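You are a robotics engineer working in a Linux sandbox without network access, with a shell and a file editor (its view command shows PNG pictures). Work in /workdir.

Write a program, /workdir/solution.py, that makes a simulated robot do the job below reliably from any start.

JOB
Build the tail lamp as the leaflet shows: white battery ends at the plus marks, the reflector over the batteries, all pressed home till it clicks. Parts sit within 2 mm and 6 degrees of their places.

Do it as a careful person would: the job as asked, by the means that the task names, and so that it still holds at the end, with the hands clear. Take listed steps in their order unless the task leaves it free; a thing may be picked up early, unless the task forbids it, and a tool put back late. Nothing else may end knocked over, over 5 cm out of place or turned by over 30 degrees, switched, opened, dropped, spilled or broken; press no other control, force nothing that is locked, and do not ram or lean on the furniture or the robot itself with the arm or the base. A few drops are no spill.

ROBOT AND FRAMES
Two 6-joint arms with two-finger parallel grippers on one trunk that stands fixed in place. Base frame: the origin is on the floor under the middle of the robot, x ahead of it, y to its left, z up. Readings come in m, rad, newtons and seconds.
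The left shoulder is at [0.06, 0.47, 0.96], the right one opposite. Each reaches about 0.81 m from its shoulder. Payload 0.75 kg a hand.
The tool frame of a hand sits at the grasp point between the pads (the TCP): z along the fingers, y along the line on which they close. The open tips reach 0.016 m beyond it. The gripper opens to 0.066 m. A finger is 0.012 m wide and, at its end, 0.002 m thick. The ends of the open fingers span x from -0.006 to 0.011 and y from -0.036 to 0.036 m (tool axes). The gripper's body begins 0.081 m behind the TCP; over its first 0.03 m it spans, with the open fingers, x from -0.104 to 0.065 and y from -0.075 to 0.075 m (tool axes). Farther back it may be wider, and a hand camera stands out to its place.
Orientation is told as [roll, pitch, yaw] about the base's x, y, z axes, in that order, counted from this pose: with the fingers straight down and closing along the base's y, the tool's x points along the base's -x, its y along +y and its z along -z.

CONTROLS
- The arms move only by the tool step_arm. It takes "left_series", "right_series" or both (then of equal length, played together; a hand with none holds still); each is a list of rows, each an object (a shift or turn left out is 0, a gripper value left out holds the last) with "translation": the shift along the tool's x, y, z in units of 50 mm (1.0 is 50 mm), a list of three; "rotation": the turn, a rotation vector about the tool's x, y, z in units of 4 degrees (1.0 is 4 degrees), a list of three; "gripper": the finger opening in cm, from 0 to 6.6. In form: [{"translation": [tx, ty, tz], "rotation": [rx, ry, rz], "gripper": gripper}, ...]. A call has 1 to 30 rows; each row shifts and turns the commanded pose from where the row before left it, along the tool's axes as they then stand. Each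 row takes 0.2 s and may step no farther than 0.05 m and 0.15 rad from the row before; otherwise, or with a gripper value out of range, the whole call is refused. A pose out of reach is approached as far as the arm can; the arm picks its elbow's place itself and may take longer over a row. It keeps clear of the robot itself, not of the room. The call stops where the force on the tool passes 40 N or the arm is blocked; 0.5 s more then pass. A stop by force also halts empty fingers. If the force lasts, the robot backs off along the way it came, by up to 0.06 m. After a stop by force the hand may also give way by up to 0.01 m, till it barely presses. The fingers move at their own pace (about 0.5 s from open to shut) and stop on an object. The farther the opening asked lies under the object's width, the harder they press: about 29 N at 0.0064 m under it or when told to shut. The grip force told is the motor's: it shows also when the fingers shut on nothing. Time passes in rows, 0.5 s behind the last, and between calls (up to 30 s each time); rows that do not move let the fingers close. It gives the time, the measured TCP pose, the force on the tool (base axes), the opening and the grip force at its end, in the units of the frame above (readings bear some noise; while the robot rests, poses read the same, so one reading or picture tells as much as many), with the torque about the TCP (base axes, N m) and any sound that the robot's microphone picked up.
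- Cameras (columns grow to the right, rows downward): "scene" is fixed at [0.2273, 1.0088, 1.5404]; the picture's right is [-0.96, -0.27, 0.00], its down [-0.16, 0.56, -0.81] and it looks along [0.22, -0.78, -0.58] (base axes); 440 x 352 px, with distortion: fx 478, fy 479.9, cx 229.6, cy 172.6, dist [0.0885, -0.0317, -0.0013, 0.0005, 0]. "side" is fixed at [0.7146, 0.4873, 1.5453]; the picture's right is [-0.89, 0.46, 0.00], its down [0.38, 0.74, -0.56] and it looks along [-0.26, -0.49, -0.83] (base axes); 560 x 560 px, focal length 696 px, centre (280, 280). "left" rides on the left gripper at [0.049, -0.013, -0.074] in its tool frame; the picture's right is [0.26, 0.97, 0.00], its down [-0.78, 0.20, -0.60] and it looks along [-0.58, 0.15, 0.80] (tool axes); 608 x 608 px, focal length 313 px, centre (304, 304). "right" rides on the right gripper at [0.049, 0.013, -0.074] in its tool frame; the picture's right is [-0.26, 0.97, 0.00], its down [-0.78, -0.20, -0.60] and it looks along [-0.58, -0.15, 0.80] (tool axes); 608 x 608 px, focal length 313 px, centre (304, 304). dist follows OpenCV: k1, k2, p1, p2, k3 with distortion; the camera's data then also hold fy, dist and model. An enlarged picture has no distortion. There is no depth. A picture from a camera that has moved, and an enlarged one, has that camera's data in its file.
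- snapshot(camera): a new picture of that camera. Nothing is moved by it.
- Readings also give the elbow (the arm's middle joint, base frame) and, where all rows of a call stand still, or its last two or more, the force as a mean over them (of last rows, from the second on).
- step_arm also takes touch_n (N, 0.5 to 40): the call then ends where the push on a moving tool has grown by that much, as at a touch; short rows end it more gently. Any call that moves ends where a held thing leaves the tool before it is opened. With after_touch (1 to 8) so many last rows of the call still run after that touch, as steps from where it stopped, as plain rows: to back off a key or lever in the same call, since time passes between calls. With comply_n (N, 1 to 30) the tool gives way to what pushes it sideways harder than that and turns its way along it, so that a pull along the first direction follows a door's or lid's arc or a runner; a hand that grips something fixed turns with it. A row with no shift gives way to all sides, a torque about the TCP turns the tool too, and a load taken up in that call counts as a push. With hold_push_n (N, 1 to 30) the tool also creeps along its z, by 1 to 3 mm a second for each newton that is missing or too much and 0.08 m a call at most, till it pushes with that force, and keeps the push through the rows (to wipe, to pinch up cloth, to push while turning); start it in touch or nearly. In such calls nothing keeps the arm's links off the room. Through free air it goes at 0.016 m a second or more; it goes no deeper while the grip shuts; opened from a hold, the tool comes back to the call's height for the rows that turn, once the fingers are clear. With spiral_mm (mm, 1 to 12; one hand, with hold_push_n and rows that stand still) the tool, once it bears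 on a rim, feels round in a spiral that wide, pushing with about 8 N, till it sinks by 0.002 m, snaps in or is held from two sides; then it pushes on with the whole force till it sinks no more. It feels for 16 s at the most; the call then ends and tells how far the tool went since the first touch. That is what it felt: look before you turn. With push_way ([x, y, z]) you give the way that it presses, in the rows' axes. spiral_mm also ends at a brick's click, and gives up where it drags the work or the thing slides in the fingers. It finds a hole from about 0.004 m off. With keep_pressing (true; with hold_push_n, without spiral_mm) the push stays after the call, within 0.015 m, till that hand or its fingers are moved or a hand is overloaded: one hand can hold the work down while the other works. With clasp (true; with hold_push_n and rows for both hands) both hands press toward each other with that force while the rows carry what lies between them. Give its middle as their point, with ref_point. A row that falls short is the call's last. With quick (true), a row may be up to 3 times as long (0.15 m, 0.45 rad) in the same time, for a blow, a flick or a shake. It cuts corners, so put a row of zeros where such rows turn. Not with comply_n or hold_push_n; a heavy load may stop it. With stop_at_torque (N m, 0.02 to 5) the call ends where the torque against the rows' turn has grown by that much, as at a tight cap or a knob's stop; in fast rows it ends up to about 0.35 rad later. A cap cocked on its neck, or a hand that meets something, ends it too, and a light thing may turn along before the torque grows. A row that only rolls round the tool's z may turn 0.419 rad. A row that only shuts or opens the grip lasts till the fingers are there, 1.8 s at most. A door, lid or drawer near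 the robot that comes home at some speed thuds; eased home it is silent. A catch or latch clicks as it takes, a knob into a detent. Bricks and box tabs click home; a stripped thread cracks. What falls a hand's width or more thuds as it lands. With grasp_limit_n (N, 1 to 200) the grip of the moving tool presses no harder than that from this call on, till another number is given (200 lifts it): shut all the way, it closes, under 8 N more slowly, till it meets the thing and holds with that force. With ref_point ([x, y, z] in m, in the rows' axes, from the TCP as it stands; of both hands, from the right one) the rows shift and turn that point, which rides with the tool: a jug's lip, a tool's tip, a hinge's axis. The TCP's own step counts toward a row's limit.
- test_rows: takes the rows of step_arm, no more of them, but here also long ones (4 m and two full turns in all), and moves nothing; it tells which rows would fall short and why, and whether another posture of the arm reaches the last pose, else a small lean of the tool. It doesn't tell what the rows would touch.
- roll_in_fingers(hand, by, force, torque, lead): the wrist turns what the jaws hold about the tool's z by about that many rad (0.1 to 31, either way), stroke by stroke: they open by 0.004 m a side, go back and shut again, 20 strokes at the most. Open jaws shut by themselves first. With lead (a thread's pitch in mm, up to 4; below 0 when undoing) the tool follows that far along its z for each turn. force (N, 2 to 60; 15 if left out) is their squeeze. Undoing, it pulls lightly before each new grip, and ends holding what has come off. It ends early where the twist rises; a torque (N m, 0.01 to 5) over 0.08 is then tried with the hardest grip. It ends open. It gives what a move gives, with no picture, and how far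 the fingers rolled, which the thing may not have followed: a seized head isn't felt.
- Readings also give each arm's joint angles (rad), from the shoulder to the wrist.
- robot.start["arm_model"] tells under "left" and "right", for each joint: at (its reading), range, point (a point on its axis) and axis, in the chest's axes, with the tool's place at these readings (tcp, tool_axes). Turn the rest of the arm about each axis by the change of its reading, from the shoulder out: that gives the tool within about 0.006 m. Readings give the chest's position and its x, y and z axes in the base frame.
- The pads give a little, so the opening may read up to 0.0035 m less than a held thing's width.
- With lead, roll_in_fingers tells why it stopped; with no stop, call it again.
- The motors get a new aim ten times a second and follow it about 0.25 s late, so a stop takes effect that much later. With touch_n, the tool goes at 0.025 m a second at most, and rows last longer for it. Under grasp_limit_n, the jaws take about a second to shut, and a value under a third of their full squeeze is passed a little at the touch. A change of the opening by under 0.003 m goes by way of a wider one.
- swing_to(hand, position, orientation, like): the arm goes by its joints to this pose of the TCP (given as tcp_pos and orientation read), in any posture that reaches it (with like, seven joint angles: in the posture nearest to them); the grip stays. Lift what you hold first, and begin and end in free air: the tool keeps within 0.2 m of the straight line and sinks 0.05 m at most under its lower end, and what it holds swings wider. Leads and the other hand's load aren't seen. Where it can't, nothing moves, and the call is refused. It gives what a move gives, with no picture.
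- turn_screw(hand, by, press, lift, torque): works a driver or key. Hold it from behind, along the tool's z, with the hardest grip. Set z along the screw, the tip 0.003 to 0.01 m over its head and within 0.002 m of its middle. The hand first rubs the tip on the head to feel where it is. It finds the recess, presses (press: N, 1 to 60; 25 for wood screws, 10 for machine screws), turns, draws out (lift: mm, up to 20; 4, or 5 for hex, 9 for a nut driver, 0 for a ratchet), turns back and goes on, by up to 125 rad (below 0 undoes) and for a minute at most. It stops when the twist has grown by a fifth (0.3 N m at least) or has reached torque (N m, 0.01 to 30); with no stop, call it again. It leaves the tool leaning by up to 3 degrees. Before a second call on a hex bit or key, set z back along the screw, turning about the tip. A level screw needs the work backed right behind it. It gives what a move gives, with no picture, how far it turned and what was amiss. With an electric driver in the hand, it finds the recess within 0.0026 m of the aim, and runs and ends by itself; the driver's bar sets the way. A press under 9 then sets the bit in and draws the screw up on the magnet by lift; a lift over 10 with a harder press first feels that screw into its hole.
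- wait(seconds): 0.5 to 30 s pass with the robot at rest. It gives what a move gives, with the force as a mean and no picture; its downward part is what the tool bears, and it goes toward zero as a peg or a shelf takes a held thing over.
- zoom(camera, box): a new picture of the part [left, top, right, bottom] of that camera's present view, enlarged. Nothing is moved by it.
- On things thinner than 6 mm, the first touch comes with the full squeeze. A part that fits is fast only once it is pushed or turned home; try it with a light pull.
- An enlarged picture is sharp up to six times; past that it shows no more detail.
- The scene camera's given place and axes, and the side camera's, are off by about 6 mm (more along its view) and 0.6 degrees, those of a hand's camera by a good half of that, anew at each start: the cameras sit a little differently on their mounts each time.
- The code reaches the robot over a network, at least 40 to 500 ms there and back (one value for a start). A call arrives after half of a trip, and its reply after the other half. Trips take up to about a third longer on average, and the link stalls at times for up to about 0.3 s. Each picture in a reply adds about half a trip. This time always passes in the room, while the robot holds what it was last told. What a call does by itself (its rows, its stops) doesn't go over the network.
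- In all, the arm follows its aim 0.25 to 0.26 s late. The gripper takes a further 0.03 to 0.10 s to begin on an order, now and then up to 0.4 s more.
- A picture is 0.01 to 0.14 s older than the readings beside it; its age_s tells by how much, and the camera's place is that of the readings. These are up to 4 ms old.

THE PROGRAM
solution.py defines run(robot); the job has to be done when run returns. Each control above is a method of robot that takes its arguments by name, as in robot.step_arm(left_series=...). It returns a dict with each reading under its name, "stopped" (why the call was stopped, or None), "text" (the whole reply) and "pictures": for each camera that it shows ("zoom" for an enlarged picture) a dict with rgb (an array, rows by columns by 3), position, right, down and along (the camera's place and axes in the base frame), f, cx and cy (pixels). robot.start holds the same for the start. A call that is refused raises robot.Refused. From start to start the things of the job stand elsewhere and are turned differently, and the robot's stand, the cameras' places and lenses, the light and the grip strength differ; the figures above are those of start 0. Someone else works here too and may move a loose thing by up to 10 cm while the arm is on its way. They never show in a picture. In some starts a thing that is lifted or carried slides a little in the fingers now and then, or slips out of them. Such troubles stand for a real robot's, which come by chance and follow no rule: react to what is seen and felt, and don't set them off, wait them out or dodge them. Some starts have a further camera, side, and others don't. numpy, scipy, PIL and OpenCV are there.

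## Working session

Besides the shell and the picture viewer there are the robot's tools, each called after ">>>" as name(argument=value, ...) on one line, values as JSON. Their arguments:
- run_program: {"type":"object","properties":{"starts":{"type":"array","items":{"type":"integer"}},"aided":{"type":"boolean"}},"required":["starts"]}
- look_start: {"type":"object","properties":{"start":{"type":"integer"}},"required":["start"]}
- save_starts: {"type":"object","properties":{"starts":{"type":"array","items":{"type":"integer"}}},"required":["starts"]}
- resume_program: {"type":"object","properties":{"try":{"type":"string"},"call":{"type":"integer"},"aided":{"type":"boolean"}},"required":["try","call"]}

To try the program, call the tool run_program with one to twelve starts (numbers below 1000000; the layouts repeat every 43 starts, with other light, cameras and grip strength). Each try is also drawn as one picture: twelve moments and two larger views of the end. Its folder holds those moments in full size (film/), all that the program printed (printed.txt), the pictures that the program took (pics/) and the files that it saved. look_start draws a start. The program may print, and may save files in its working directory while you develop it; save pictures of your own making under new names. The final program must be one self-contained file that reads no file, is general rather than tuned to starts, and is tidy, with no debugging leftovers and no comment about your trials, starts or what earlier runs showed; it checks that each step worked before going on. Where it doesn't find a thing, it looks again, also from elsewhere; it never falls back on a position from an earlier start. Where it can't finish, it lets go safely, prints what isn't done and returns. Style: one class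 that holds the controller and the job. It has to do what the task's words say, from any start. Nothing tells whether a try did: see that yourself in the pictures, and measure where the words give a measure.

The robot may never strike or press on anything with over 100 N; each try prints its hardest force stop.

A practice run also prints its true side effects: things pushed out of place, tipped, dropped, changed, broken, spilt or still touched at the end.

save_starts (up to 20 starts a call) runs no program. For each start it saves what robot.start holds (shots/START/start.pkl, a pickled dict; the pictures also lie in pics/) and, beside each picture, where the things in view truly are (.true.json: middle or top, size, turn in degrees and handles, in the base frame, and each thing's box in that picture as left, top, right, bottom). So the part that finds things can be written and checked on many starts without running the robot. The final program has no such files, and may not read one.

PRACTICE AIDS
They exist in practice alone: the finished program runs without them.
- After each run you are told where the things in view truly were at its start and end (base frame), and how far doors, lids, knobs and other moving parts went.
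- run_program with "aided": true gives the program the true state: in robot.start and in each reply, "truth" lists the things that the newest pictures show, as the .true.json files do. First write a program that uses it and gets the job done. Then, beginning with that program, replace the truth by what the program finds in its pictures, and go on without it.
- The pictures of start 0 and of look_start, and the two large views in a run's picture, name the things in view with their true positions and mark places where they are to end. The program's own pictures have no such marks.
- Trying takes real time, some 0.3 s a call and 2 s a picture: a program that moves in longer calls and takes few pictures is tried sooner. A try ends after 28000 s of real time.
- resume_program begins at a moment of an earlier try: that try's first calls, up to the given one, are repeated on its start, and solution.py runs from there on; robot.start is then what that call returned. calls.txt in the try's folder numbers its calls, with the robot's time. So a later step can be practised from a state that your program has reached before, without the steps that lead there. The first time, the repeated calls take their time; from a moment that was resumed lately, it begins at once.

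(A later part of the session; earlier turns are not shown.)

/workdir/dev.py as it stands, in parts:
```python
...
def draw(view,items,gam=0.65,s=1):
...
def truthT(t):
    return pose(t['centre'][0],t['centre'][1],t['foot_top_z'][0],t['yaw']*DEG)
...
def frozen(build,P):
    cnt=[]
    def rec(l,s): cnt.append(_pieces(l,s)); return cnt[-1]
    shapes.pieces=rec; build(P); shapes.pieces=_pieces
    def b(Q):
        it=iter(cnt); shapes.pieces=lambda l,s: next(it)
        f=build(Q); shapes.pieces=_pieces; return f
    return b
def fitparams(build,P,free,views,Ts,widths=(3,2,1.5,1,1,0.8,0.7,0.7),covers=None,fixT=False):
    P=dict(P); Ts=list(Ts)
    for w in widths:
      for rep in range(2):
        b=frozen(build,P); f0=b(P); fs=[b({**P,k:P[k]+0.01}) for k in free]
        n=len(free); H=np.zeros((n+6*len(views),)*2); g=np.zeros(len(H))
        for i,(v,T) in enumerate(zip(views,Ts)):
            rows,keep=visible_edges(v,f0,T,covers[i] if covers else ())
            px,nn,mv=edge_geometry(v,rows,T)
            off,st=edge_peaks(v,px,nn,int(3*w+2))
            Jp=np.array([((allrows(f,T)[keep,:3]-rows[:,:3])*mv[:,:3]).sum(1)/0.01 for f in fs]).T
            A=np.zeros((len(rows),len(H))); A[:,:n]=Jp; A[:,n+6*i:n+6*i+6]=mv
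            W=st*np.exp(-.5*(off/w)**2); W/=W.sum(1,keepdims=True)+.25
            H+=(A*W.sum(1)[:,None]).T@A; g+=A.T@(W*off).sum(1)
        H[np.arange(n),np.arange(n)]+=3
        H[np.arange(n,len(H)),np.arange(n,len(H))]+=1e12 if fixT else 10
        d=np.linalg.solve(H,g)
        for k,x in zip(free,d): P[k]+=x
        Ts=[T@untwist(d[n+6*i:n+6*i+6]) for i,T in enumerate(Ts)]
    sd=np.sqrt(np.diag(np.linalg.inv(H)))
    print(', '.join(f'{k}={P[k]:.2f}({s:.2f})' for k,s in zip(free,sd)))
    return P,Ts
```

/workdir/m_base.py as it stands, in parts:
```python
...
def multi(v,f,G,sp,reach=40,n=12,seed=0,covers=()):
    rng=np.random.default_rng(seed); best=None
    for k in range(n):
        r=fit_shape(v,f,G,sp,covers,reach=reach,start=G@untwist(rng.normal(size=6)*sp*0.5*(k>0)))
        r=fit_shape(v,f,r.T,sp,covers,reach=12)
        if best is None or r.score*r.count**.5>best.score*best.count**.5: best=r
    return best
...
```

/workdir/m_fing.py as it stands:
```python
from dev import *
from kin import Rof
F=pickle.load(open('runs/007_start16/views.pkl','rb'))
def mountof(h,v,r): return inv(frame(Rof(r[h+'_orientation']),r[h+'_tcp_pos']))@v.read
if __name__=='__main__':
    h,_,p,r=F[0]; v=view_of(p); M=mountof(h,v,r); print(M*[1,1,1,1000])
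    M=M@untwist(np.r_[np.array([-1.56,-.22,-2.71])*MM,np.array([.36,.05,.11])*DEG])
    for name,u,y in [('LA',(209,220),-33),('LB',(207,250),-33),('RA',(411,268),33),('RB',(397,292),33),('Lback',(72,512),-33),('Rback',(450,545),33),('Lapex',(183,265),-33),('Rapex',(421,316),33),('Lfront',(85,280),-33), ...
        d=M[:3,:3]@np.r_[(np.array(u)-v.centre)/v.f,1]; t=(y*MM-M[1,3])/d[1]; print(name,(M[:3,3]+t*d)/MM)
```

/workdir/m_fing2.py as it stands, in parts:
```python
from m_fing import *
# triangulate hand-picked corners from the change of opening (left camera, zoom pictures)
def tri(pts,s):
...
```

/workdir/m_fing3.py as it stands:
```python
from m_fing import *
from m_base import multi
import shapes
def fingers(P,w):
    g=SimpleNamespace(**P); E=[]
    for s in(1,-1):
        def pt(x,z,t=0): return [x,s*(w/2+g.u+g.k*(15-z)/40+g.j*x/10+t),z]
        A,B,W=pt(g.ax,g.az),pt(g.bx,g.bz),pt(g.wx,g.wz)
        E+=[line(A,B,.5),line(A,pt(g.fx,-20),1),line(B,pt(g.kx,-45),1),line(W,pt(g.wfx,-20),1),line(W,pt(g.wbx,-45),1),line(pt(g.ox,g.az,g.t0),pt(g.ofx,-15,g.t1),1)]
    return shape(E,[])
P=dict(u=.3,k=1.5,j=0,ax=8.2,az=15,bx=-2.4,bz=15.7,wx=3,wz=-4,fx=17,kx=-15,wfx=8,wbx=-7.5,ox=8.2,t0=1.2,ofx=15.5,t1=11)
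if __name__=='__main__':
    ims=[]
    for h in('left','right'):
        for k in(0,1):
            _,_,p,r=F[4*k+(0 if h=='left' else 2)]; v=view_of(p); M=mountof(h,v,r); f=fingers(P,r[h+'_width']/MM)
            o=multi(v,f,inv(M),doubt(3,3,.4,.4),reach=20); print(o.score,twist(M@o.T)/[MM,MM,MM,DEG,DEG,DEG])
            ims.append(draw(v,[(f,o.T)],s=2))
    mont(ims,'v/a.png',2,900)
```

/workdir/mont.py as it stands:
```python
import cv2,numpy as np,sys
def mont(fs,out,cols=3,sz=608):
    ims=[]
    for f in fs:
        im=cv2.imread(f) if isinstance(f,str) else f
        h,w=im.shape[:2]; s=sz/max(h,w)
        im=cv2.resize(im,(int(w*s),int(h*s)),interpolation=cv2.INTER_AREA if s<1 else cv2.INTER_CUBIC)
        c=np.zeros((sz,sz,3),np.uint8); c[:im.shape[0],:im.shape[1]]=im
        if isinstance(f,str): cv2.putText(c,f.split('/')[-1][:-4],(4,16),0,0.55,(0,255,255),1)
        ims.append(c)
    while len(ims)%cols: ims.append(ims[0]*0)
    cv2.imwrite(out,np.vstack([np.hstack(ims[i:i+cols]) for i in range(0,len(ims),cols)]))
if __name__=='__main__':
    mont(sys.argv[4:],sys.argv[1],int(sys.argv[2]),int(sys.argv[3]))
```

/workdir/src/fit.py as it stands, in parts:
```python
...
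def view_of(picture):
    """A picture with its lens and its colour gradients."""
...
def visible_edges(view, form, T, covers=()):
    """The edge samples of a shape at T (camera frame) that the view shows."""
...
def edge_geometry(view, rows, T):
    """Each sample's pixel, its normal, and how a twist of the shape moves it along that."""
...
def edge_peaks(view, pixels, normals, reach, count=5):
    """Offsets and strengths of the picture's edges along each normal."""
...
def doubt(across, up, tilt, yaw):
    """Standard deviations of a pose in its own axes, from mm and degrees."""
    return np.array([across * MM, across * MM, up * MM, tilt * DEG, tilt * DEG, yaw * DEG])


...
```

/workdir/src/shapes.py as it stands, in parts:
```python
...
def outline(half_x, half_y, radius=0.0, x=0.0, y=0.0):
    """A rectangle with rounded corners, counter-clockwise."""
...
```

View /workdir/v/a.png

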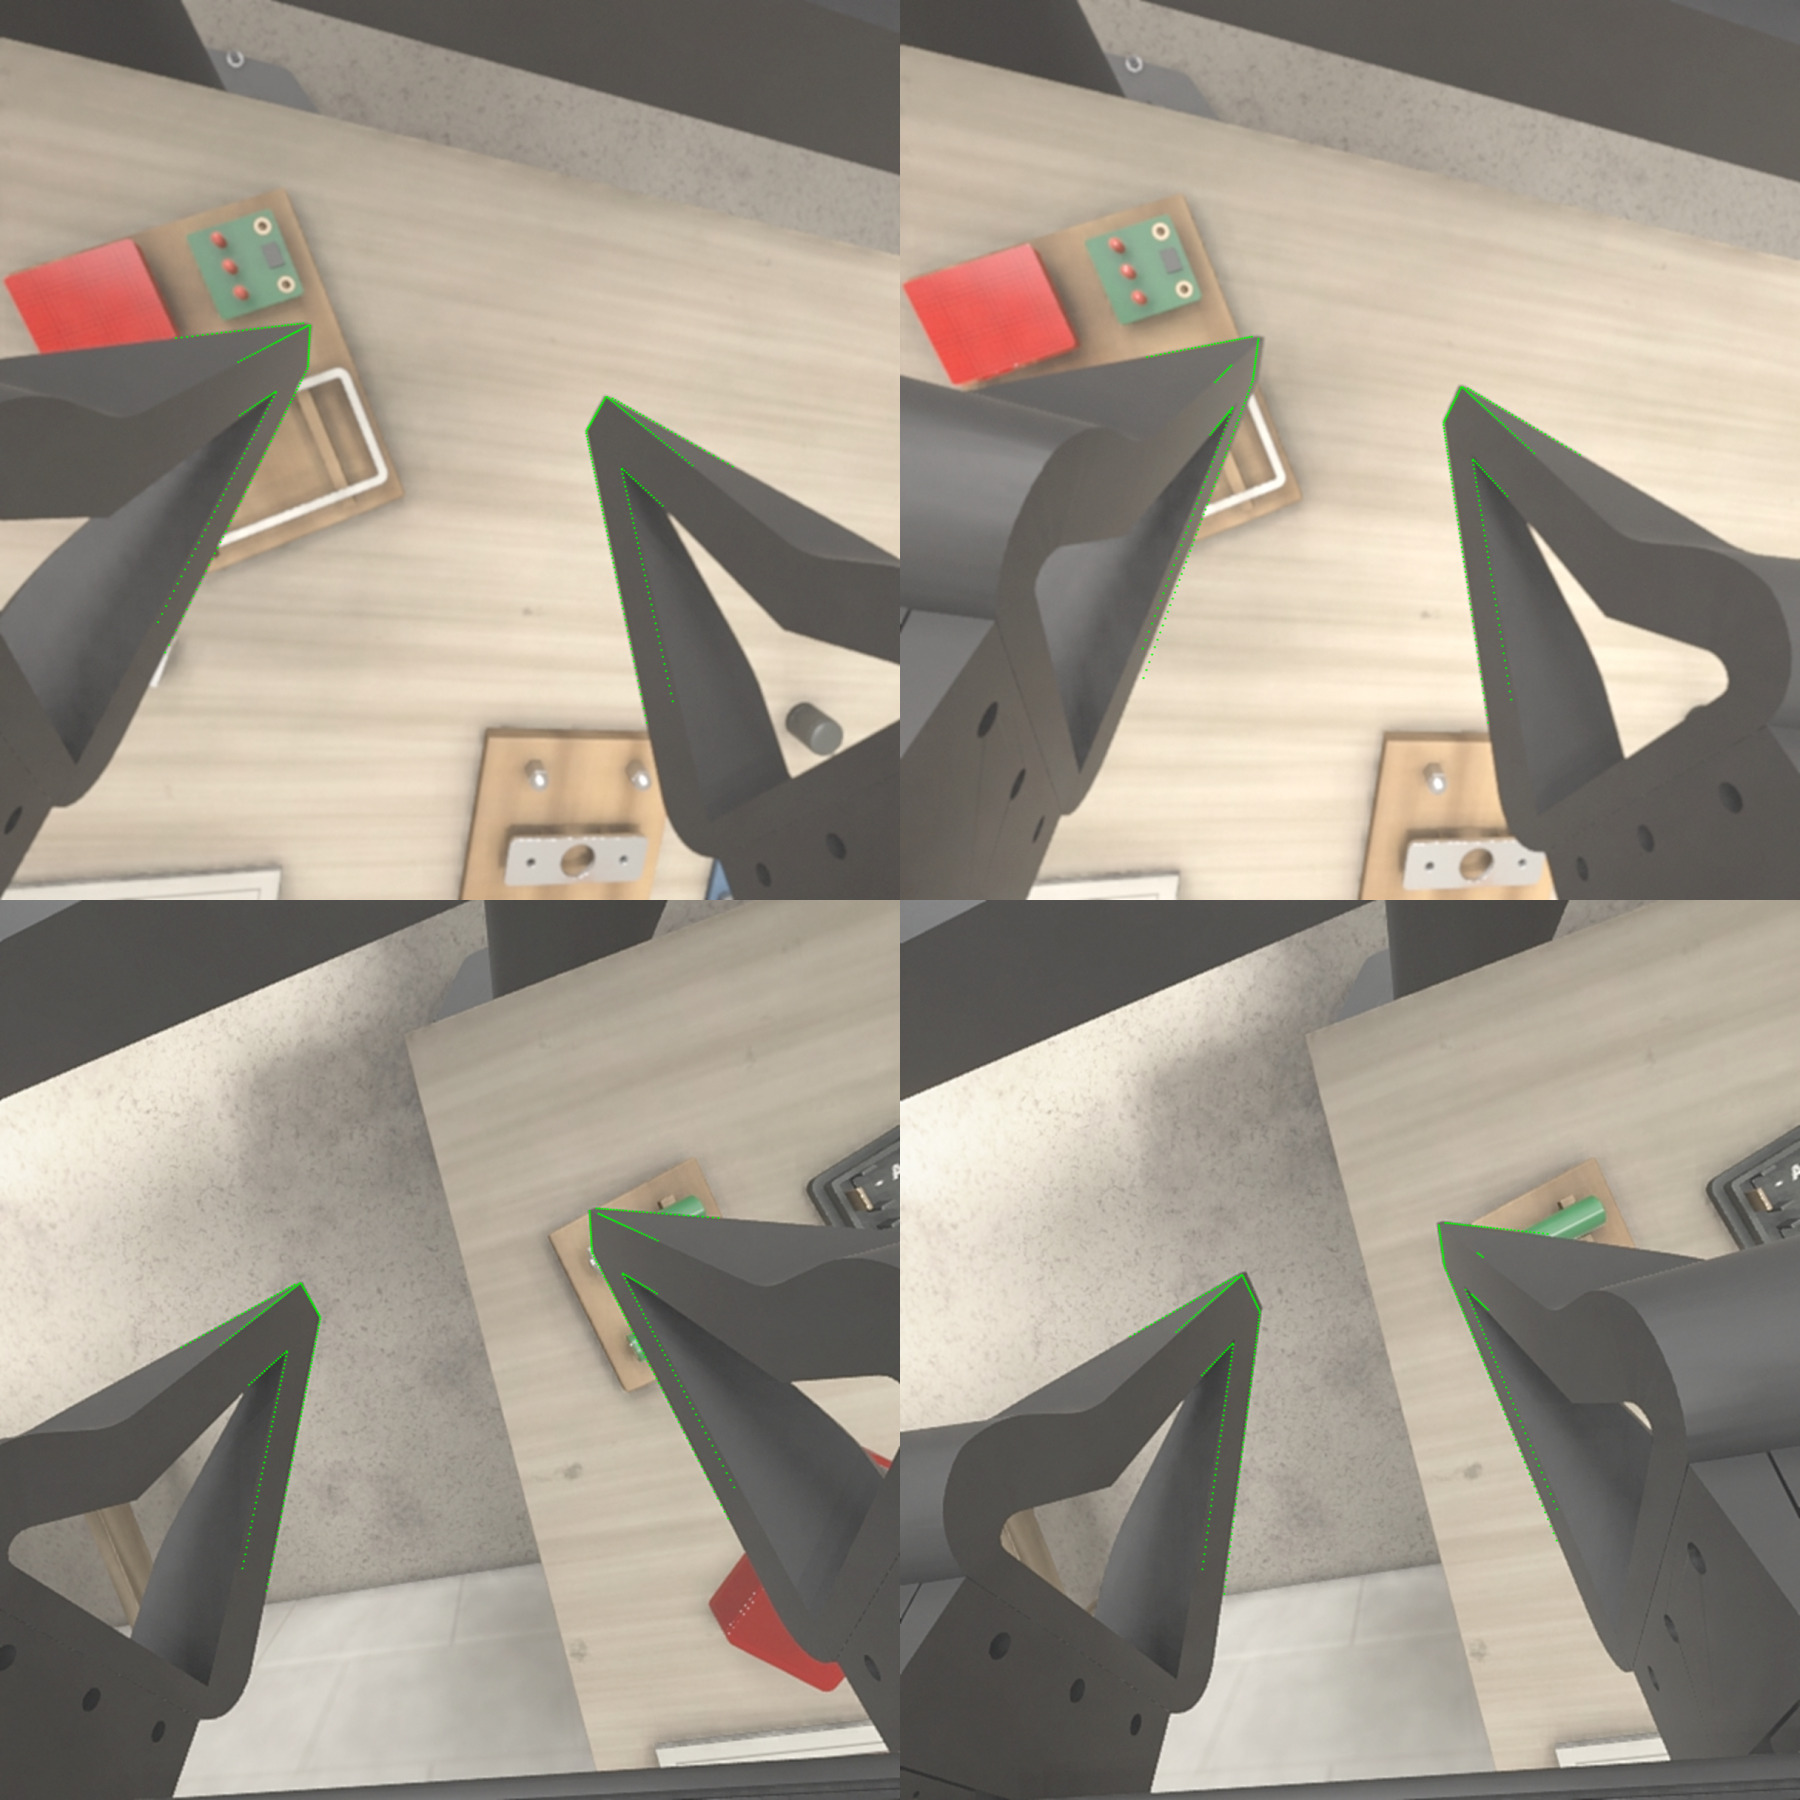

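```bash
cd /workdir; cat > m_fing4.py <<'E'
from m_fing3 import *
import glob
D=[]  # group, view, width
G=[]  # nominal tool-in-camera
for gi,h in enumerate(('left','right')):
    for k in(0,1,2):
        for z in(0,1):
            _,_,p,r=F[4*k+2*gi+z]; v=view_of(p); D.append((gi,v,r[h+'_width']/MM))
    G.append(mountof(h,v,r))
for n in range(20):
    s=pickle.load(open(f'shots/{n}/start.pkl','rb'))
    for h in('left','right'):
        v=view_of(s['pictures'][h]); D.append((len(G),v,s[h+'_width']/MM)); G.append(mountof(h,v,s))
Ts=[]
for gi,M in enumerate(G):
    _,v,w=[d for d in D if d[0]==gi][0]
    Ts.append(multi(v,fingers(P,w),inv(M),doubt(3,3,.4,.4),reach=20,n=5).T)
free=[k for k in P]
for wd in(3,3,2,2,2,1.5,1.5,1.5,1,1,1,1,.8,.8,.8):
    n=len(free); H=np.zeros((n+6*len(G),)*2); g=np.zeros(len(H))
    for gi,v,w in D:
        b=frozen(lambda Q:fingers(Q,w),P); f0=b(P); T=Ts[gi]
        rows,keep=visible_edges(v,f0,T); px,nn,mv=edge_geometry(v,rows,T); off,st=edge_peaks(v,px,nn,int(3*wd+2))
        Jp=np.array([((b({**P,k:P[k]+.01}).edges[keep,:3]-rows[:,:3])*mv[:,:3]).sum(1)/.01 for k in free]).T
        A=np.c_[Jp,mv]; ix=np.r_[np.arange(n),n+6*gi+np.arange(6)]
        W=st*np.exp(-.5*(off/wd)**2); W/=W.sum(1,keepdims=True)+.25
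        H[np.ix_(ix,ix)]+=(A*W.sum(1)[:,None]).T@A; g[ix]+=A.T@(W*off).sum(1)
    H[np.arange(n),np.arange(n)]+=.3
    for gi,(M,T) in enumerate(zip(G,Ts)):
        # prior about the camera's own centre
        e=twist(M@T); c=M[:3,3]; B=np.eye(6); B[:3,3:]=-np.array([[0,-c[2],c[1]],[c[2],0,-c[0]],[-c[1],c[0],0]])
        Pm=B.T@np.diag(1/doubt(2,2,.35,.35)**2)@B; ix=n+6*gi+np.arange(6)
        H[np.ix_(ix,ix)]+=Pm; g[ix]-=Pm@e
    d=np.linalg.solve(H,g)
    for k,x in zip(free,d): P[k]+=x
    Ts=[T@untwist(d[n+6*i:n+6*i+6]) for i,T in enumerate(Ts)]
sd=np.sqrt(np.diag(np.linalg.inv(H)))
print(', '.join(f'{k}={P[k]:.2f}({s:.2f})' for k,s in zip(free,sd)))
E=np.array([twist(inv(M)@inv(T)) for M,T in zip(G,Ts)])/[MM,MM,MM,DEG,DEG,DEG]
print(E[:2]); print(E[2::2].mean(0),E[2::2].std(0)); print(E[3::2].mean(0),E[3::2].std(0)); print(E[2+32:2+34]);print(np.abs(E).max(0))
pickle.dump((P,Ts[:2]),open('fing.pkl','wb'))
mont([draw(v,[(fingers(P,w),Ts[gi])],s=1) for gi,v,w in D[:12]],'v/a.png',4,480)
E
python3 m_fing4.py
```

```text
u=-0.03(0.04), k=4.30(0.04), j=0.19(0.01), ax=9.38(0.29), az=16.27(0.30), bx=-0.48(0.29), bz=15.89(0.30), wx=3.03(0.28), wz=-1.28(0.30), fx=16.05(0.28), kx=-22.50(0.30), wfx=6.48(0.29), wbx=-12.86(0.30), ox=9.07(0.29), t0=2.23(0.13), ofx=15.45(0.29), t1=12.10(0.15)
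[[-0.94 -1.24 -4.25  0.25  0.11  0.27]
 [ 0.98  1.67 -4.84 -0.15 -0.33  0.22]]
[ 0.18 -0.41 -0.94 -0.04  0.18 -0.04] [1.96 2.32 3.81 0.18 0.3  0.25]
[-0.3   0.48  1.46 -0.02 -0.13  0.09] [2.09 1.98 4.   0.14 0.32 0.34]
[[-0.93 -1.01 -4.    0.2   0.02  0.31]
 [ 0.98  1.45 -4.79 -0.18 -0.36  0.16]]
[5.93 6.   8.36 0.4  1.13 1.03]
```

View /workdir/v/a.png

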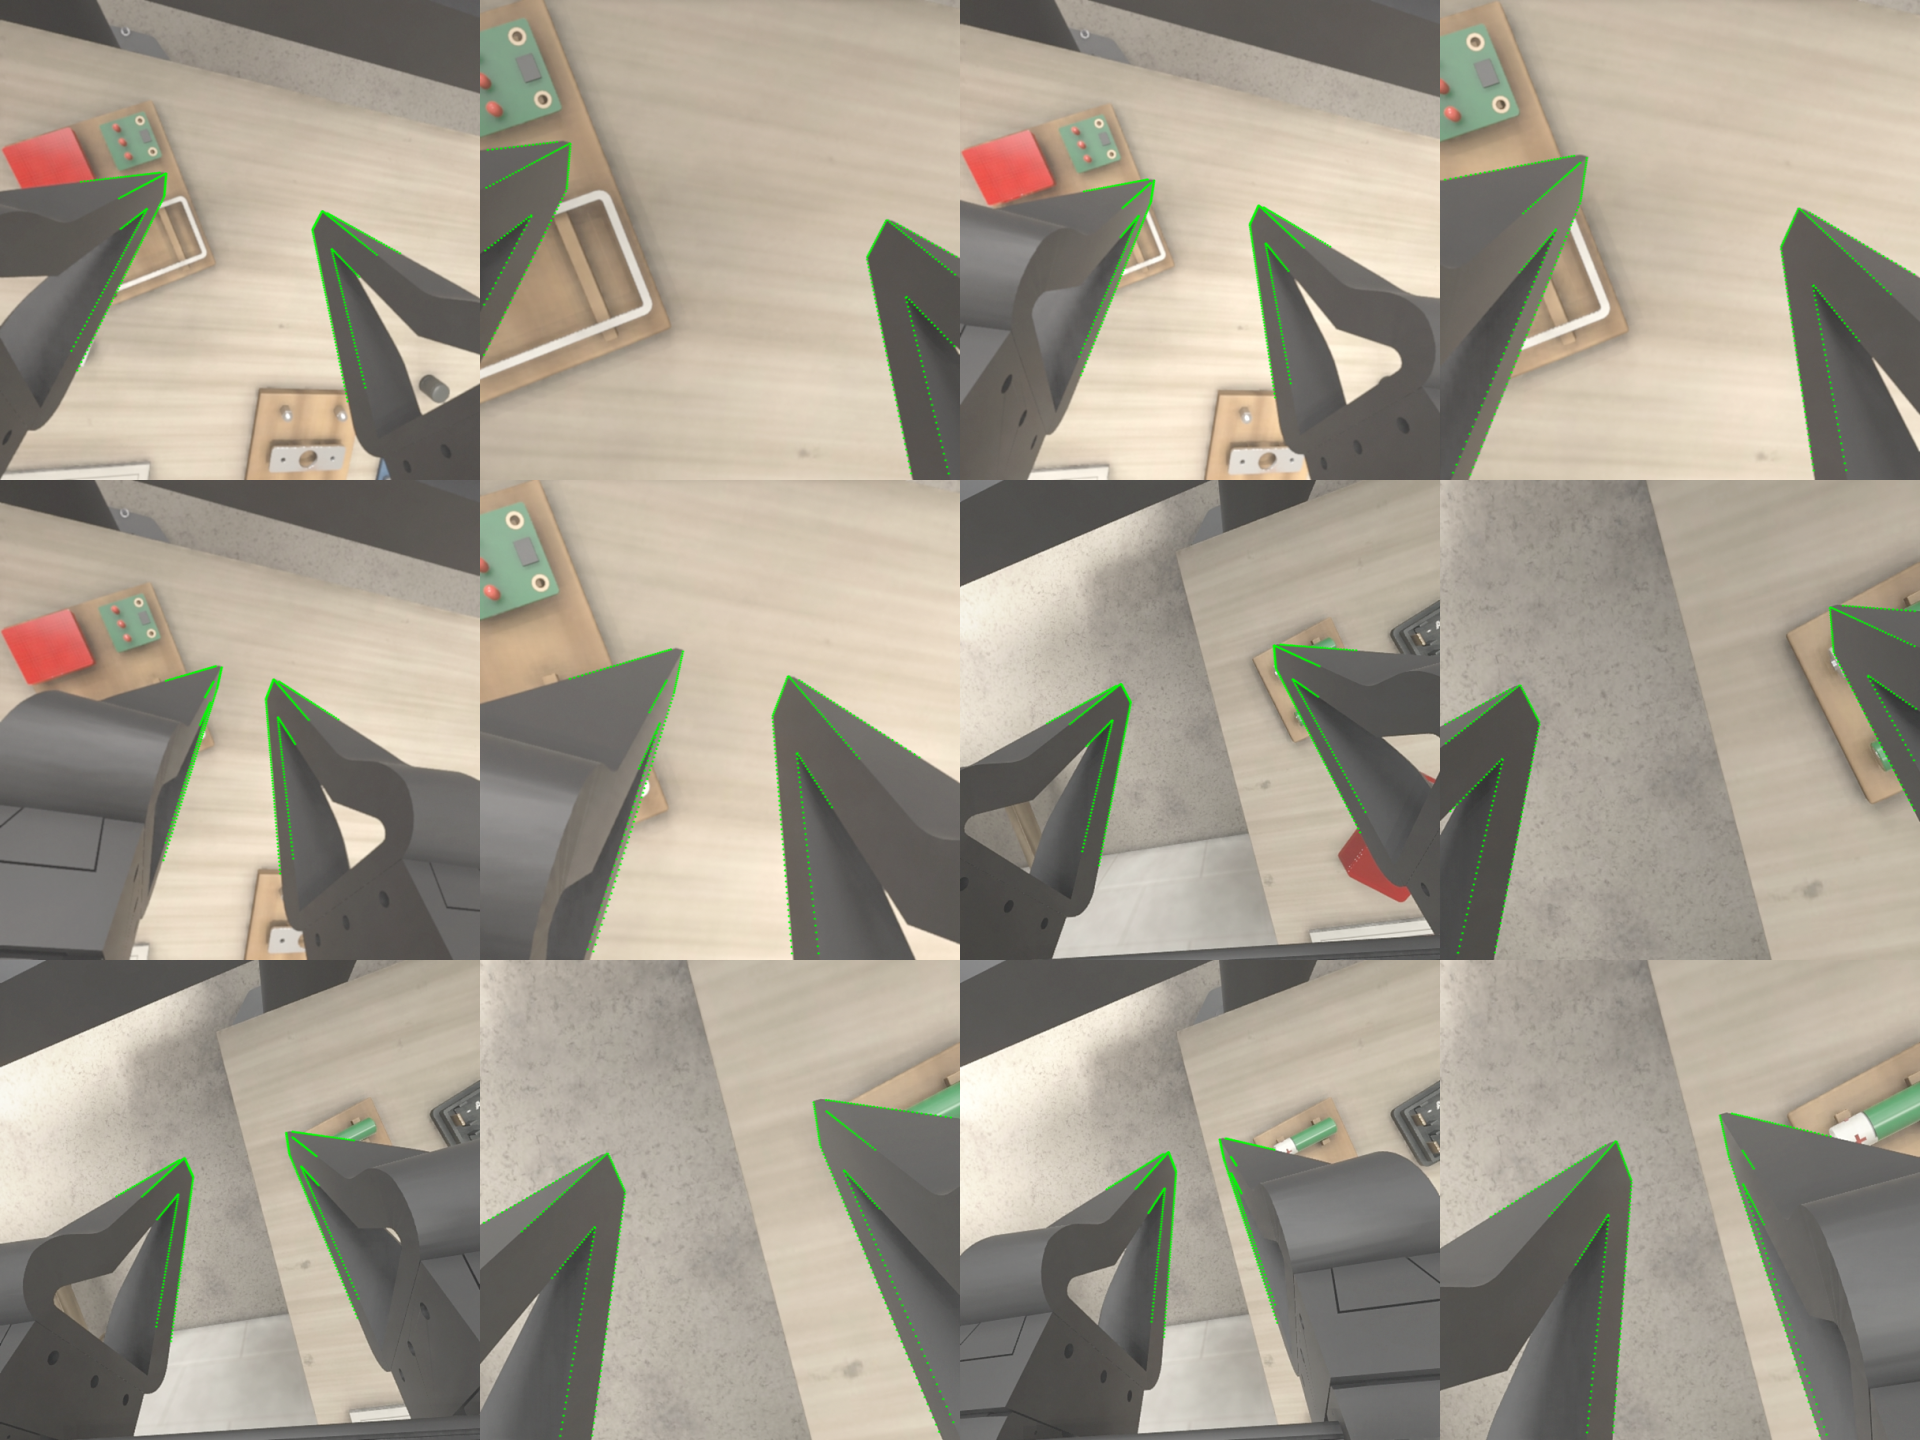

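```bash
cd /workdir; cat > src/arms.py <<'E'
from geom import *

# ---------------------------------------------------------------- kinematics

JOINTS = [0, 1, 3, 4, 5, 6]
TOOL_DOWN = np.diag([-1.0, 1.0, -1.0])
TIP = np.array([4.5, 0.0, 16.0]) * MM


def chain_of(model, chest):
    """An arm's joint axes and its tool's pose at known joint angles, in the base frame."""
    points = carry(chest, np.array(model["point"])[JOINTS])
    home = chest @ frame(np.array(model["tool_axes"]).T, model["tcp"])
    upper, fore = points[2] - points[1], points[4] - points[2]
    return SimpleNamespace(
        at=np.array(model["at"])[JOINTS], limits=np.array(model["range"])[JOINTS], points=points,
        axes=unit(np.array(model["axis"])[JOINTS]) @ chest[:3, :3].T, home=home, shoulder=points[1],
        wrist=carry(inv(home), points[4]), lengths=np.linalg.norm([upper, fore], axis=1))


def turned(axis, angle):
    return cv2.Rodrigues(axis * angle)[0]


def angle_about(axis, a, b):
    return np.arctan2(axis @ np.cross(a, b), a @ b - (axis @ a) * (axis @ b))


def forward(chain, q):
    """The tool's pose, and its shift and turn for each joint (base axes)."""
    R, t = np.eye(3), np.zeros(3)
    axes, points = np.zeros((6, 3)), np.zeros((6, 3))
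    for j in range(6):
        axes[j], points[j] = R @ chain.axes[j], R @ chain.points[j] + t
        R = R @ turned(chain.axes[j], q[j] - chain.at[j])
        t = points[j] - R @ chain.points[j]
    T = np.eye(4)
    T[:3, :3], T[:3, 3] = R @ chain.home[:3, :3], R @ chain.home[:3, 3] + t
    return T, np.vstack([np.cross(axes, T[:3, 3] - points).T, axes.T])


def gap(goal, T):
    """The shift and turn (base axes) from a pose to a goal."""
    return np.r_[goal[:3, 3] - T[:3, 3], Rotation.from_matrix(goal[:3, :3] @ T[:3, :3].T).as_rotvec()]


def polish(chain, goal, q, rounds=3):
    for _ in range(rounds):
        T, moves = forward(chain, q)
        q = q + np.linalg.solve(moves.T @ moves + 1e-8 * np.eye(6), moves.T @ gap(goal, T))
    return q


def inverse(chain, goal):
    """Joint angles with the elbow up for a pose of the tool, or None if it is out of reach."""
    axes, points, (a, b) = chain.axes, chain.points, chain.lengths
    wrist = carry(goal, chain.wrist) - chain.shoulder
    cosine = (wrist @ wrist - a * a - b * b) / (2 * a * b)
    if abs(cosine) > 0.998:
        return None
    upper, fore = points[2] - points[1], points[4] - points[2]
    change = np.zeros(6)
    change[0] = angle_about(axes[0], upper + fore, wrist)
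    bend = angle_about(axes[2], upper, fore)
    change[2] = np.sign(bend) * np.arccos(cosine) - bend
    R = turned(axes[0], change[0])
    change[1] = angle_about(axes[1], upper + turned(axes[2], change[2]) @ fore, R.T @ wrist)
    R = R @ turned(axes[1], change[1]) @ turned(axes[2], change[2])
    rest = R.T @ goal[:3, :3] @ chain.home[:3, :3].T
    bend = angle_about(axes[4], axes[3], axes[5])
    change[4] = np.sign(bend) * np.arccos(np.clip(axes[3] @ rest @ axes[5], -1, 1)) - bend
    R = turned(axes[4], change[4])
    change[3] = angle_about(axes[3], R @ axes[5], rest @ axes[5])
    change[5] = angle_about(axes[5], axes[4], (turned(axes[3], change[3]) @ R).T @ rest @ axes[4])
    return polish(chain, goal, wrap(chain.at + change), 1)


def pinch(x=0.0, y=0.0, z=0.0, yaw=0.0, lean=0.0):
    """The tool's pose with its fingertips at a point (mm) and the camera on the side that yaw gives.

    A positive lean lowers the camera and moves it outward."""
    T = pose(x * MM, y * MM, z * MM, yaw) @ pose(pitch=lean) @ pose(roll=np.pi)
    return T @ pose(*-TIP)
E
cat > reach.py <<'E'
from dev import *
from arms import *
import json
s=pickle.load(open('shots/16/start.pkl','rb'))
C={h:chain_of(s['arm_model'][h],pose(z=.96)) for h in('left','right')}
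if __name__=='__main__':
  rng=np.random.default_rng(0)
  for h in C:
    for k in range(200):
        q=C[h].at+rng.uniform(-1,1,6)*[1,.4,.8,1,.6,2]; p=inverse(C[h],forward(C[h],q)[0]); assert p is None or np.abs(p-q).max()<1e-4,(p,q)
  print(pinch(lean=.3))
  for n in range(20):
    th={}
    for c in('side','scene'):
        for t in json.load(open(f'shots/{n}/pics/000_{c}.true.json'))['things']: th[(t['name'],tuple(t['centre']))]=t
    out=[]
    for t in sorted(th.values(),key=lambda t:t['name']):
        nm={'lamp base':'B','red lens':'L','white seal':'S','circuit board':'C','red reflector':'R','mirror block':'M','green battery':'b'}.get(t['name'])
        if not nm: continue
        W=truthT(t); r=''
        for h in C:
            best='--'
            for l in range(0,46,5):
                if any(np.linalg.norm(carry(W@pinch(z=10,yaw=y*DEG,lean=l*DEG),C[h].wrist)-C[h].shoulder)<.59 for y in((0,180,90,270) if nm in'CRM' else(0,180))): best='%2d'%l; break
            r+=best+('/' if h=='left' else'')
        out.append(nm+':'+r+(' (%.2f,%.2f,%4d)'%(*t['centre'][:2],t['yaw']) if nm in 'BL' else''))
    print('%2d'%n,'  '.join(out))
E
python3 reach.py
```

```text
[[ 0.96  0.   -0.3   0.  ]
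 [ 0.   -1.   -0.    0.  ]
 [-0.3   0.   -0.96  0.02]
 [ 0.    0.    0.    1.  ]]
 0 C: 0/--  b: 0/ 0  b: 5/ 0  B:20/-- (0.57,0.09,-177)  M:45/ 0  L:--/30 (0.56,-0.06,  -6)  R: 0/--  S: 0/--
 1 C: 0/--  b: 0/ 0  b: 0/ 0  B:10/15 (0.45,0.01, 179)  M:--/--  L:--/ 0 (0.51,-0.17,  45)  R: 0/--  S: 0/--
 2 C: 0/--  b: 0/ 0  b: 0/ 0  B: 0/-- (0.43,0.12,  -5)  M: 5/ 0  L:10/10 (0.45,0.00,  81)  R: 0/--  S: 0/--
 3 C: 0/15  b:--/ 0  b:--/ 0  B:--/20 (0.51,-0.00,-126)  M:35/ 0  L:--/ 0 (0.49,-0.22,-108)  R: 0/ 0  S: 0/ 5
 4 C: 0/--  b:35/ 0  b:40/ 0  B: 0/ 5 (0.40,0.02,  13)  M: 0/ 0  L:--/10 (0.56,-0.13, 171)  R: 0/--  S: 0/--
 5 C: 0/--  b:--/ 0  b:--/ 0  B:35/-- (0.59,0.10,  90)  M: 0/45  L:--/45 (0.59,-0.12, -83)  R: 0/--  S: 0/--
 6 C: 0/--  b:30/ 0  b:--/ 0  B:35/-- (0.60,0.02, 139)  M: 0/--  L:--/ 5 (0.55,-0.13, -95)  R: 0/--  S: 0/--
 7 C: 0/--  b:10/ 0  b:25/ 0  B:20/30 (0.50,0.04,-102)  M: 0/ 0  L:--/ 0 (0.48,-0.11,-135)  R: 0/--  S: 0/--
 8 C: 0/15  b: 0/ 0  b:10/ 0  B:30/-- (0.55,0.09,  75)  M:20/ 0  L:--/15 (0.54,-0.06,  40)  R: 0/ 5  S: 0/--
 9 C: 0/--  b: 0/ 0  b: 5/ 0  B:15/-- (0.53,0.06, 172)  M: 0/20  L:--/15 (0.52,-0.05,  13)  R: 0/--  S: 0/--
10 C: 0/--  b:10/ 0  b:20/ 0  B: 0/-- (0.46,0.05, -26)  M: 0/ 0  L:--/15 (0.52,-0.06,-180)  R: 0/45  S: 0/--
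11 C: 0/--  b:35/ 0  b:45/ 0  B:10/ 5 (0.44,-0.00, -92)  M: 0/ 0  L:--/ 0 (0.49,-0.20, 122)  R: 0/45  S: 0/--
12 C: 0/20  b:40/ 0  b:--/ 0  B:--/-- (0.58,0.08,-146)  M:15/ 0  L:--/-- (0.60,-0.17, 106)  R: 0/ 0  S: 0/30
13 C: 0/--  b: 0/ 0  b: 0/ 0  B:--/20 (0.53,-0.03,-147)  M: 0/25  L:--/ 0 (0.53,-0.14,  11)  R: 0/40  S: 0/--
14 C: 0/--  b:15/ 0  b:20/ 0  B:15/ 0 (0.43,-0.04, 106)  M: 0/25  L: 0/ 0 (0.33,0.03,  95)  R: 0/45  S: 0/--
15 C: 0/40  b:20/ 0  b:35/ 0  B: 0/ 0 (0.29,-0.01, -94)  M: 0/15  L:--/ 0 (0.46,-0.05,-122)  R: 0/20  S: 0/--
16 C: 0/--  b:10/ 0  b:10/ 0  B: 0/ 5 (0.33,0.06, 109)  M: 0/--  L:25/-- (0.50,-0.02, -41)  R: 0/--  S: 0/--
17 C: 0/45  b:10/ 0  b:10/ 0  B: 5/30 (0.49,0.06,-116)  M: 0/ 0  L:--/ 0 (0.50,-0.12, -67)  R: 0/25  S: 0/45
18 C: 0/ 0  b:--/ 0  b:--/ 0  B:15/-- (0.51,0.04, 143)  M:45/ 0  L:--/ 0 (0.49,-0.18, 179)  R: 0/ 0  S: 0/ 0
19 C: 0/30  b:25/ 0  b:--/ 0  B:--/15 (0.53,-0.06,   0)  M:10/--  L:--/ 0 (0.52,-0.18, 113)  R: 0/10  S: 0/40
```

```bash
cd /workdir; cat > lay.py <<'E'
from dev import *
import json
def things(n):
    th={}
    for c in('side','scene','left','right'):
        for t in json.load(open(f'shots/{n}/pics/000_{c}.true.json'))['things']: th[(t['name'],tuple(t['centre']))]=t
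    return list(th.values())
if __name__=='__main__':
  ims=[]
  for n in range(20):
    im=np.full((400,400,3),255,np.uint8); P=lambda p:(int(200-p[1]*400),int(380-p[0]*400))
    for y in(.47,-.47):
        cv2.circle(im,P((.06,y)),int(.59*400),(200,200,200),1)
    for t in things(n):
        col={'lamp base':(0,0,0),'red lens':(0,0,200),'white seal':(200,200,0),'circuit board':(0,150,0),'red reflector':(0,0,255),'mirror block':(255,0,255),'green battery':(0,200,0),'ribbed board':(50,120,170)}.get(t['name'],(150,150,150))
        c=carry(truthT(t),np.c_[outline(t['size'][0]/2,t['size'][1]/2),np.zeros(4)])
        cv2.polylines(im,[np.array([P(p) for p in c])],True,col,1,cv2.LINE_AA)
        if t['name']=='mirror block': print(n,t['centre'],t['yaw'],end=' | ')
    cv2.putText(im,str(n),(5,20),0,.7,(0,0,0),2); ims.append(im[40:360,40:360].copy()); cv2.putText(ims[-1],str(n),(5,20),0,.7,(0,0,0),2)
  mont(ims,'v/a.png',5,320)
E
python3 lay.py
```

```text
0 [0.425, -0.162, 0.745] -157.0 | 1 [0.604, 0.024, 0.745] -86.0 | 2 [0.273, -0.094, 0.745] -164.0 | 3 [0.264, -0.202, 0.745] -172.0 | 4 [0.306, -0.015, 0.745] -157.0 | 5 [0.488, 0.115, 0.745] 151.0 | 6 [0.406, 0.2, 0.745] 171.0 | 7 [0.299, 0.005, 0.745] 159.0 | 8 [0.298, -0.123, 0.745] 84.0 | 9 [0.296, 0.125, 0.745] -143.0 | 10 [0.286, 0.063, 0.745] 95.0 | 11 [0.352, -0.01, 0.745] -104.0 | 12 [0.341, -0.101, 0.745] 126.0 | 13 [0.418, 0.089, 0.745] -110.0 | 14 [0.48, 0.059, 0.745] -132.0 | 15 [0.203, 0.148, 0.745] -122.0 | 16 [0.469, 0.212, 0.745] -13.0 | 17 [0.276, 0.029, 0.745] 38.0 | 18 [0.254, -0.218, 0.745] -55.0 | 19 [0.519, 0.064, 0.745] 7.0 | 
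```

View /workdir/v/a.png

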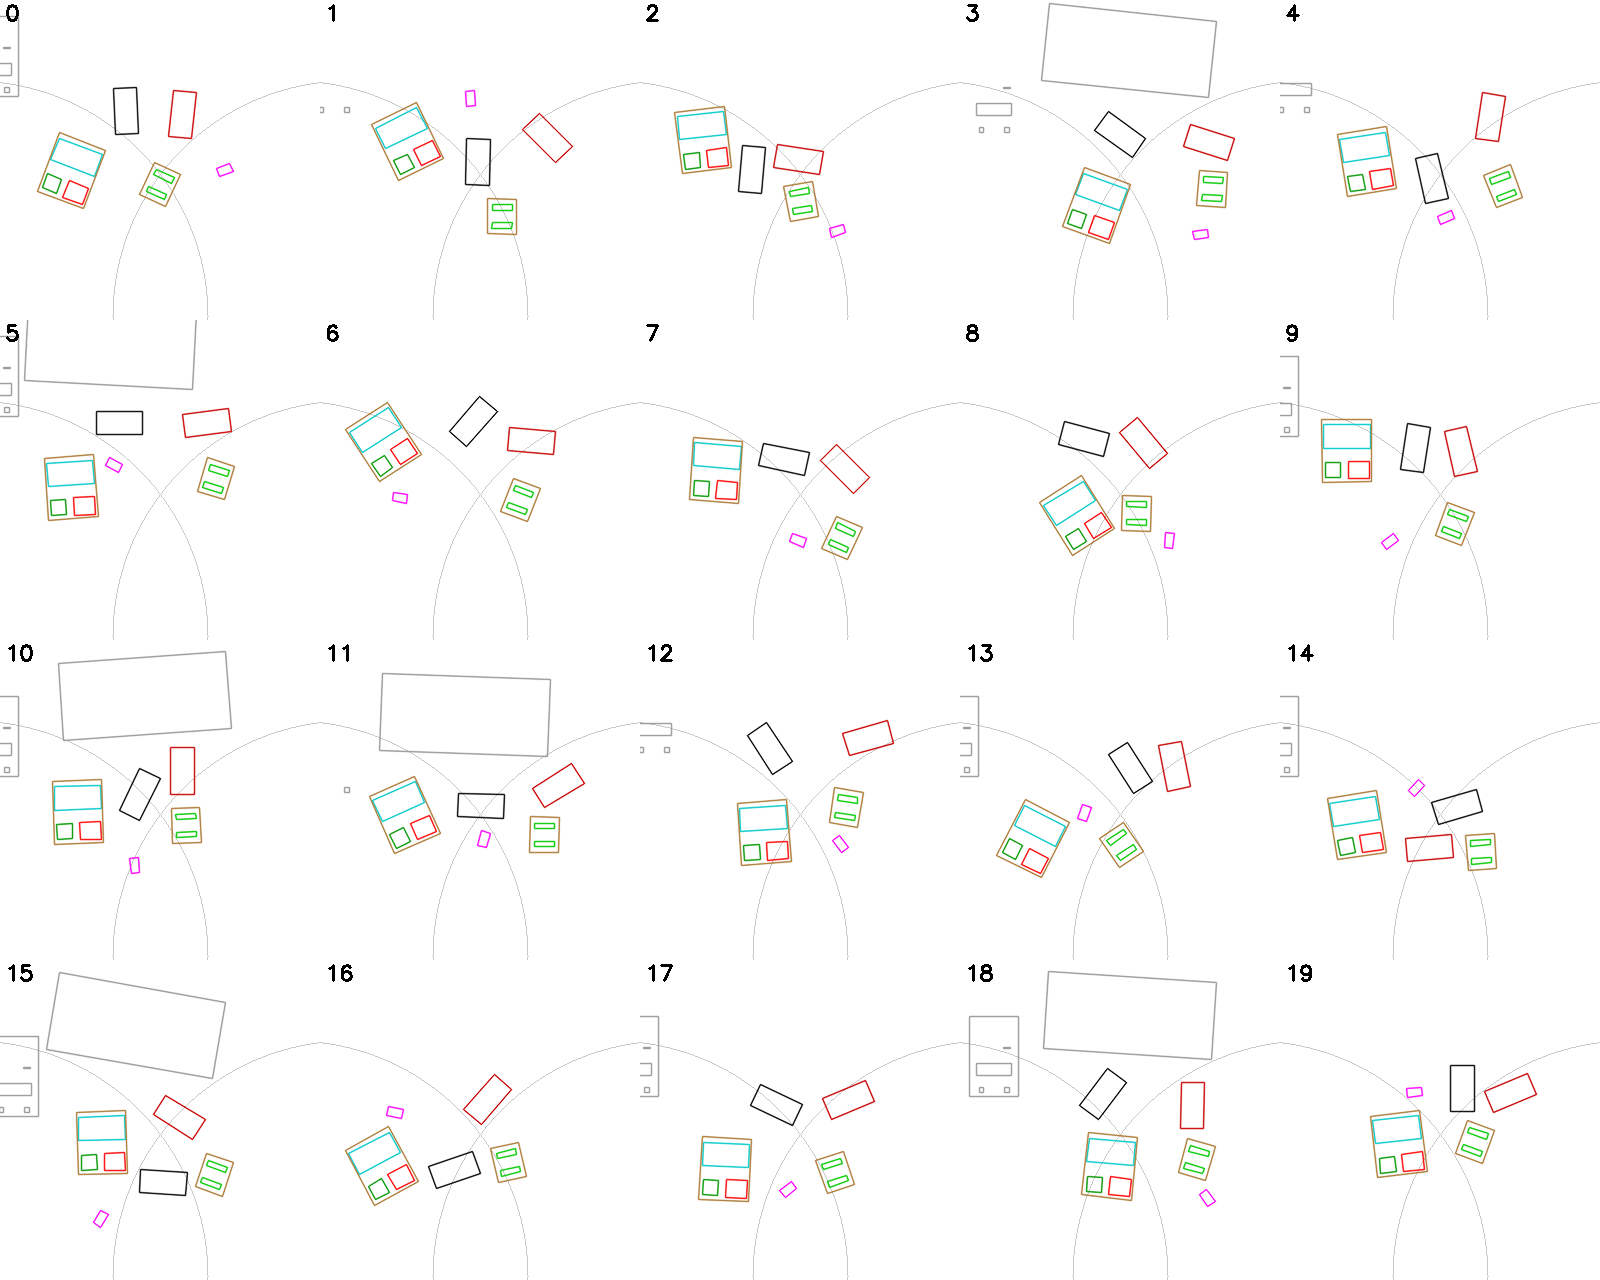

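```bash
cd /workdir; cat > build.py <<'E'
import re,sys
def strip(p):
    s=open(p).read()
    return re.sub(r'^from (geom|shapes|fit|arms|parts|find|calib|plan|job) import \*\n+','',s,flags=re.M).strip('\n')
open('solution.py','w').write('\n\n\n'.join(strip(p if '/' in p else f'src/{p}.py') for p in sys.argv[1:])+'\n')
E
mkdir -p exp; cat > exp/e1.py <<'E'
import pickle
def run(robot):
    s=robot.start; h='left'
    ch=chain_of(s['arm_model'][h],frame(np.array(s['chest axes']).T,s['chest position']))
    def read(r):
        T=frame(Rotation.from_euler('xyz',r[h+'_orientation']).as_matrix()@TOOL_DOWN,r[h+'_tcp_pos'])
        q=np.array(r[h+'_joint angles'])[JOINTS]; F,J=forward(ch,q); w=np.array([15,15,15,1,1,1.])[:,None]
        return q+np.linalg.lstsq(np.vstack([J*w,np.eye(6)]),np.r_[gap(T,F)*w[:,0],np.zeros(6)],rcond=None)[0]
    robot.swing_to(hand='right',position=[0.25,-0.4,1.0],orientation=[0,0,0])
    r=robot.swing_to(hand=h,position=[0.36,0.03,0.86],orientation=[0,0,0])
    c=inverse(ch,frame(TOOL_DOWN,[0.36,0.03,0.86])); c0=c.copy(); log=[]
    def go(c1,tag,n=1,rest=1):
        nonlocal c
        rows=[]; T=forward(ch,c)[0]
        for t in np.arange(1,n+1)/n:
            N=forward(ch,c+(c1-c)*t)[0]; d=twist(inv(T)@N); T=N
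            rows.append(dict(translation=list(d[:3]/.05),rotation=list(d[3:]/(4*DEG))))
        r=robot.step_arm(left_series=rows+[{}]*rest); c=c1.copy(); q=read(r); log.append((tag,c.copy(),q,r['clock'],r['stopped'])); return q
    def wait(t):
        r=robot.wait(seconds=t); log.append(('wait',c.copy(),read(r),r['clock'],None))
    sg=np.array([1,1,-1,1,1,1.])
    go(c0-.04*sg,'back',2); wait(1); wait(3)
    go(c0,'fwd',2); wait(1); wait(3)
    for k in range(8): go(c+.0004*sg,'tiny')
    for k in range(4): go(c+.001*sg,'small')
    for k in range(3): go(c+.004*sg,'mid')
    for k in range(16): go(c-.0025*sg,'rev')
    wait(5)
    for k in range(3):
        go(c+.035*sg,'jump+'); go(c-.035*sg,'jump-')
    for k in range(2):
        go(c+.035*sg,'slow+',8); go(c-.035*sg,'slow-',8)
    for j in range(6):
        go(c+.035*sg*np.eye(6)[j],f'one{j}+'); go(c-.035*sg*np.eye(6)[j],f'one{j}-')
    pickle.dump(log,open('log.pkl','wb'))
    np.set_printoptions(precision=1,suppress=True,linewidth=200,floatmode='fixed')
    q0=log[0][2]
    for t,cc,q,ck,st in log: print('%6s'%t,' '.join('%6.1f'%x for x in (cc-q)*1e3),' | ',' '.join('%6.1f'%x for x in(q-q0)*1e3),st or ''); q0=q
E
python3 build.py geom arms exp/e1.py
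```

```text
(no output)
```

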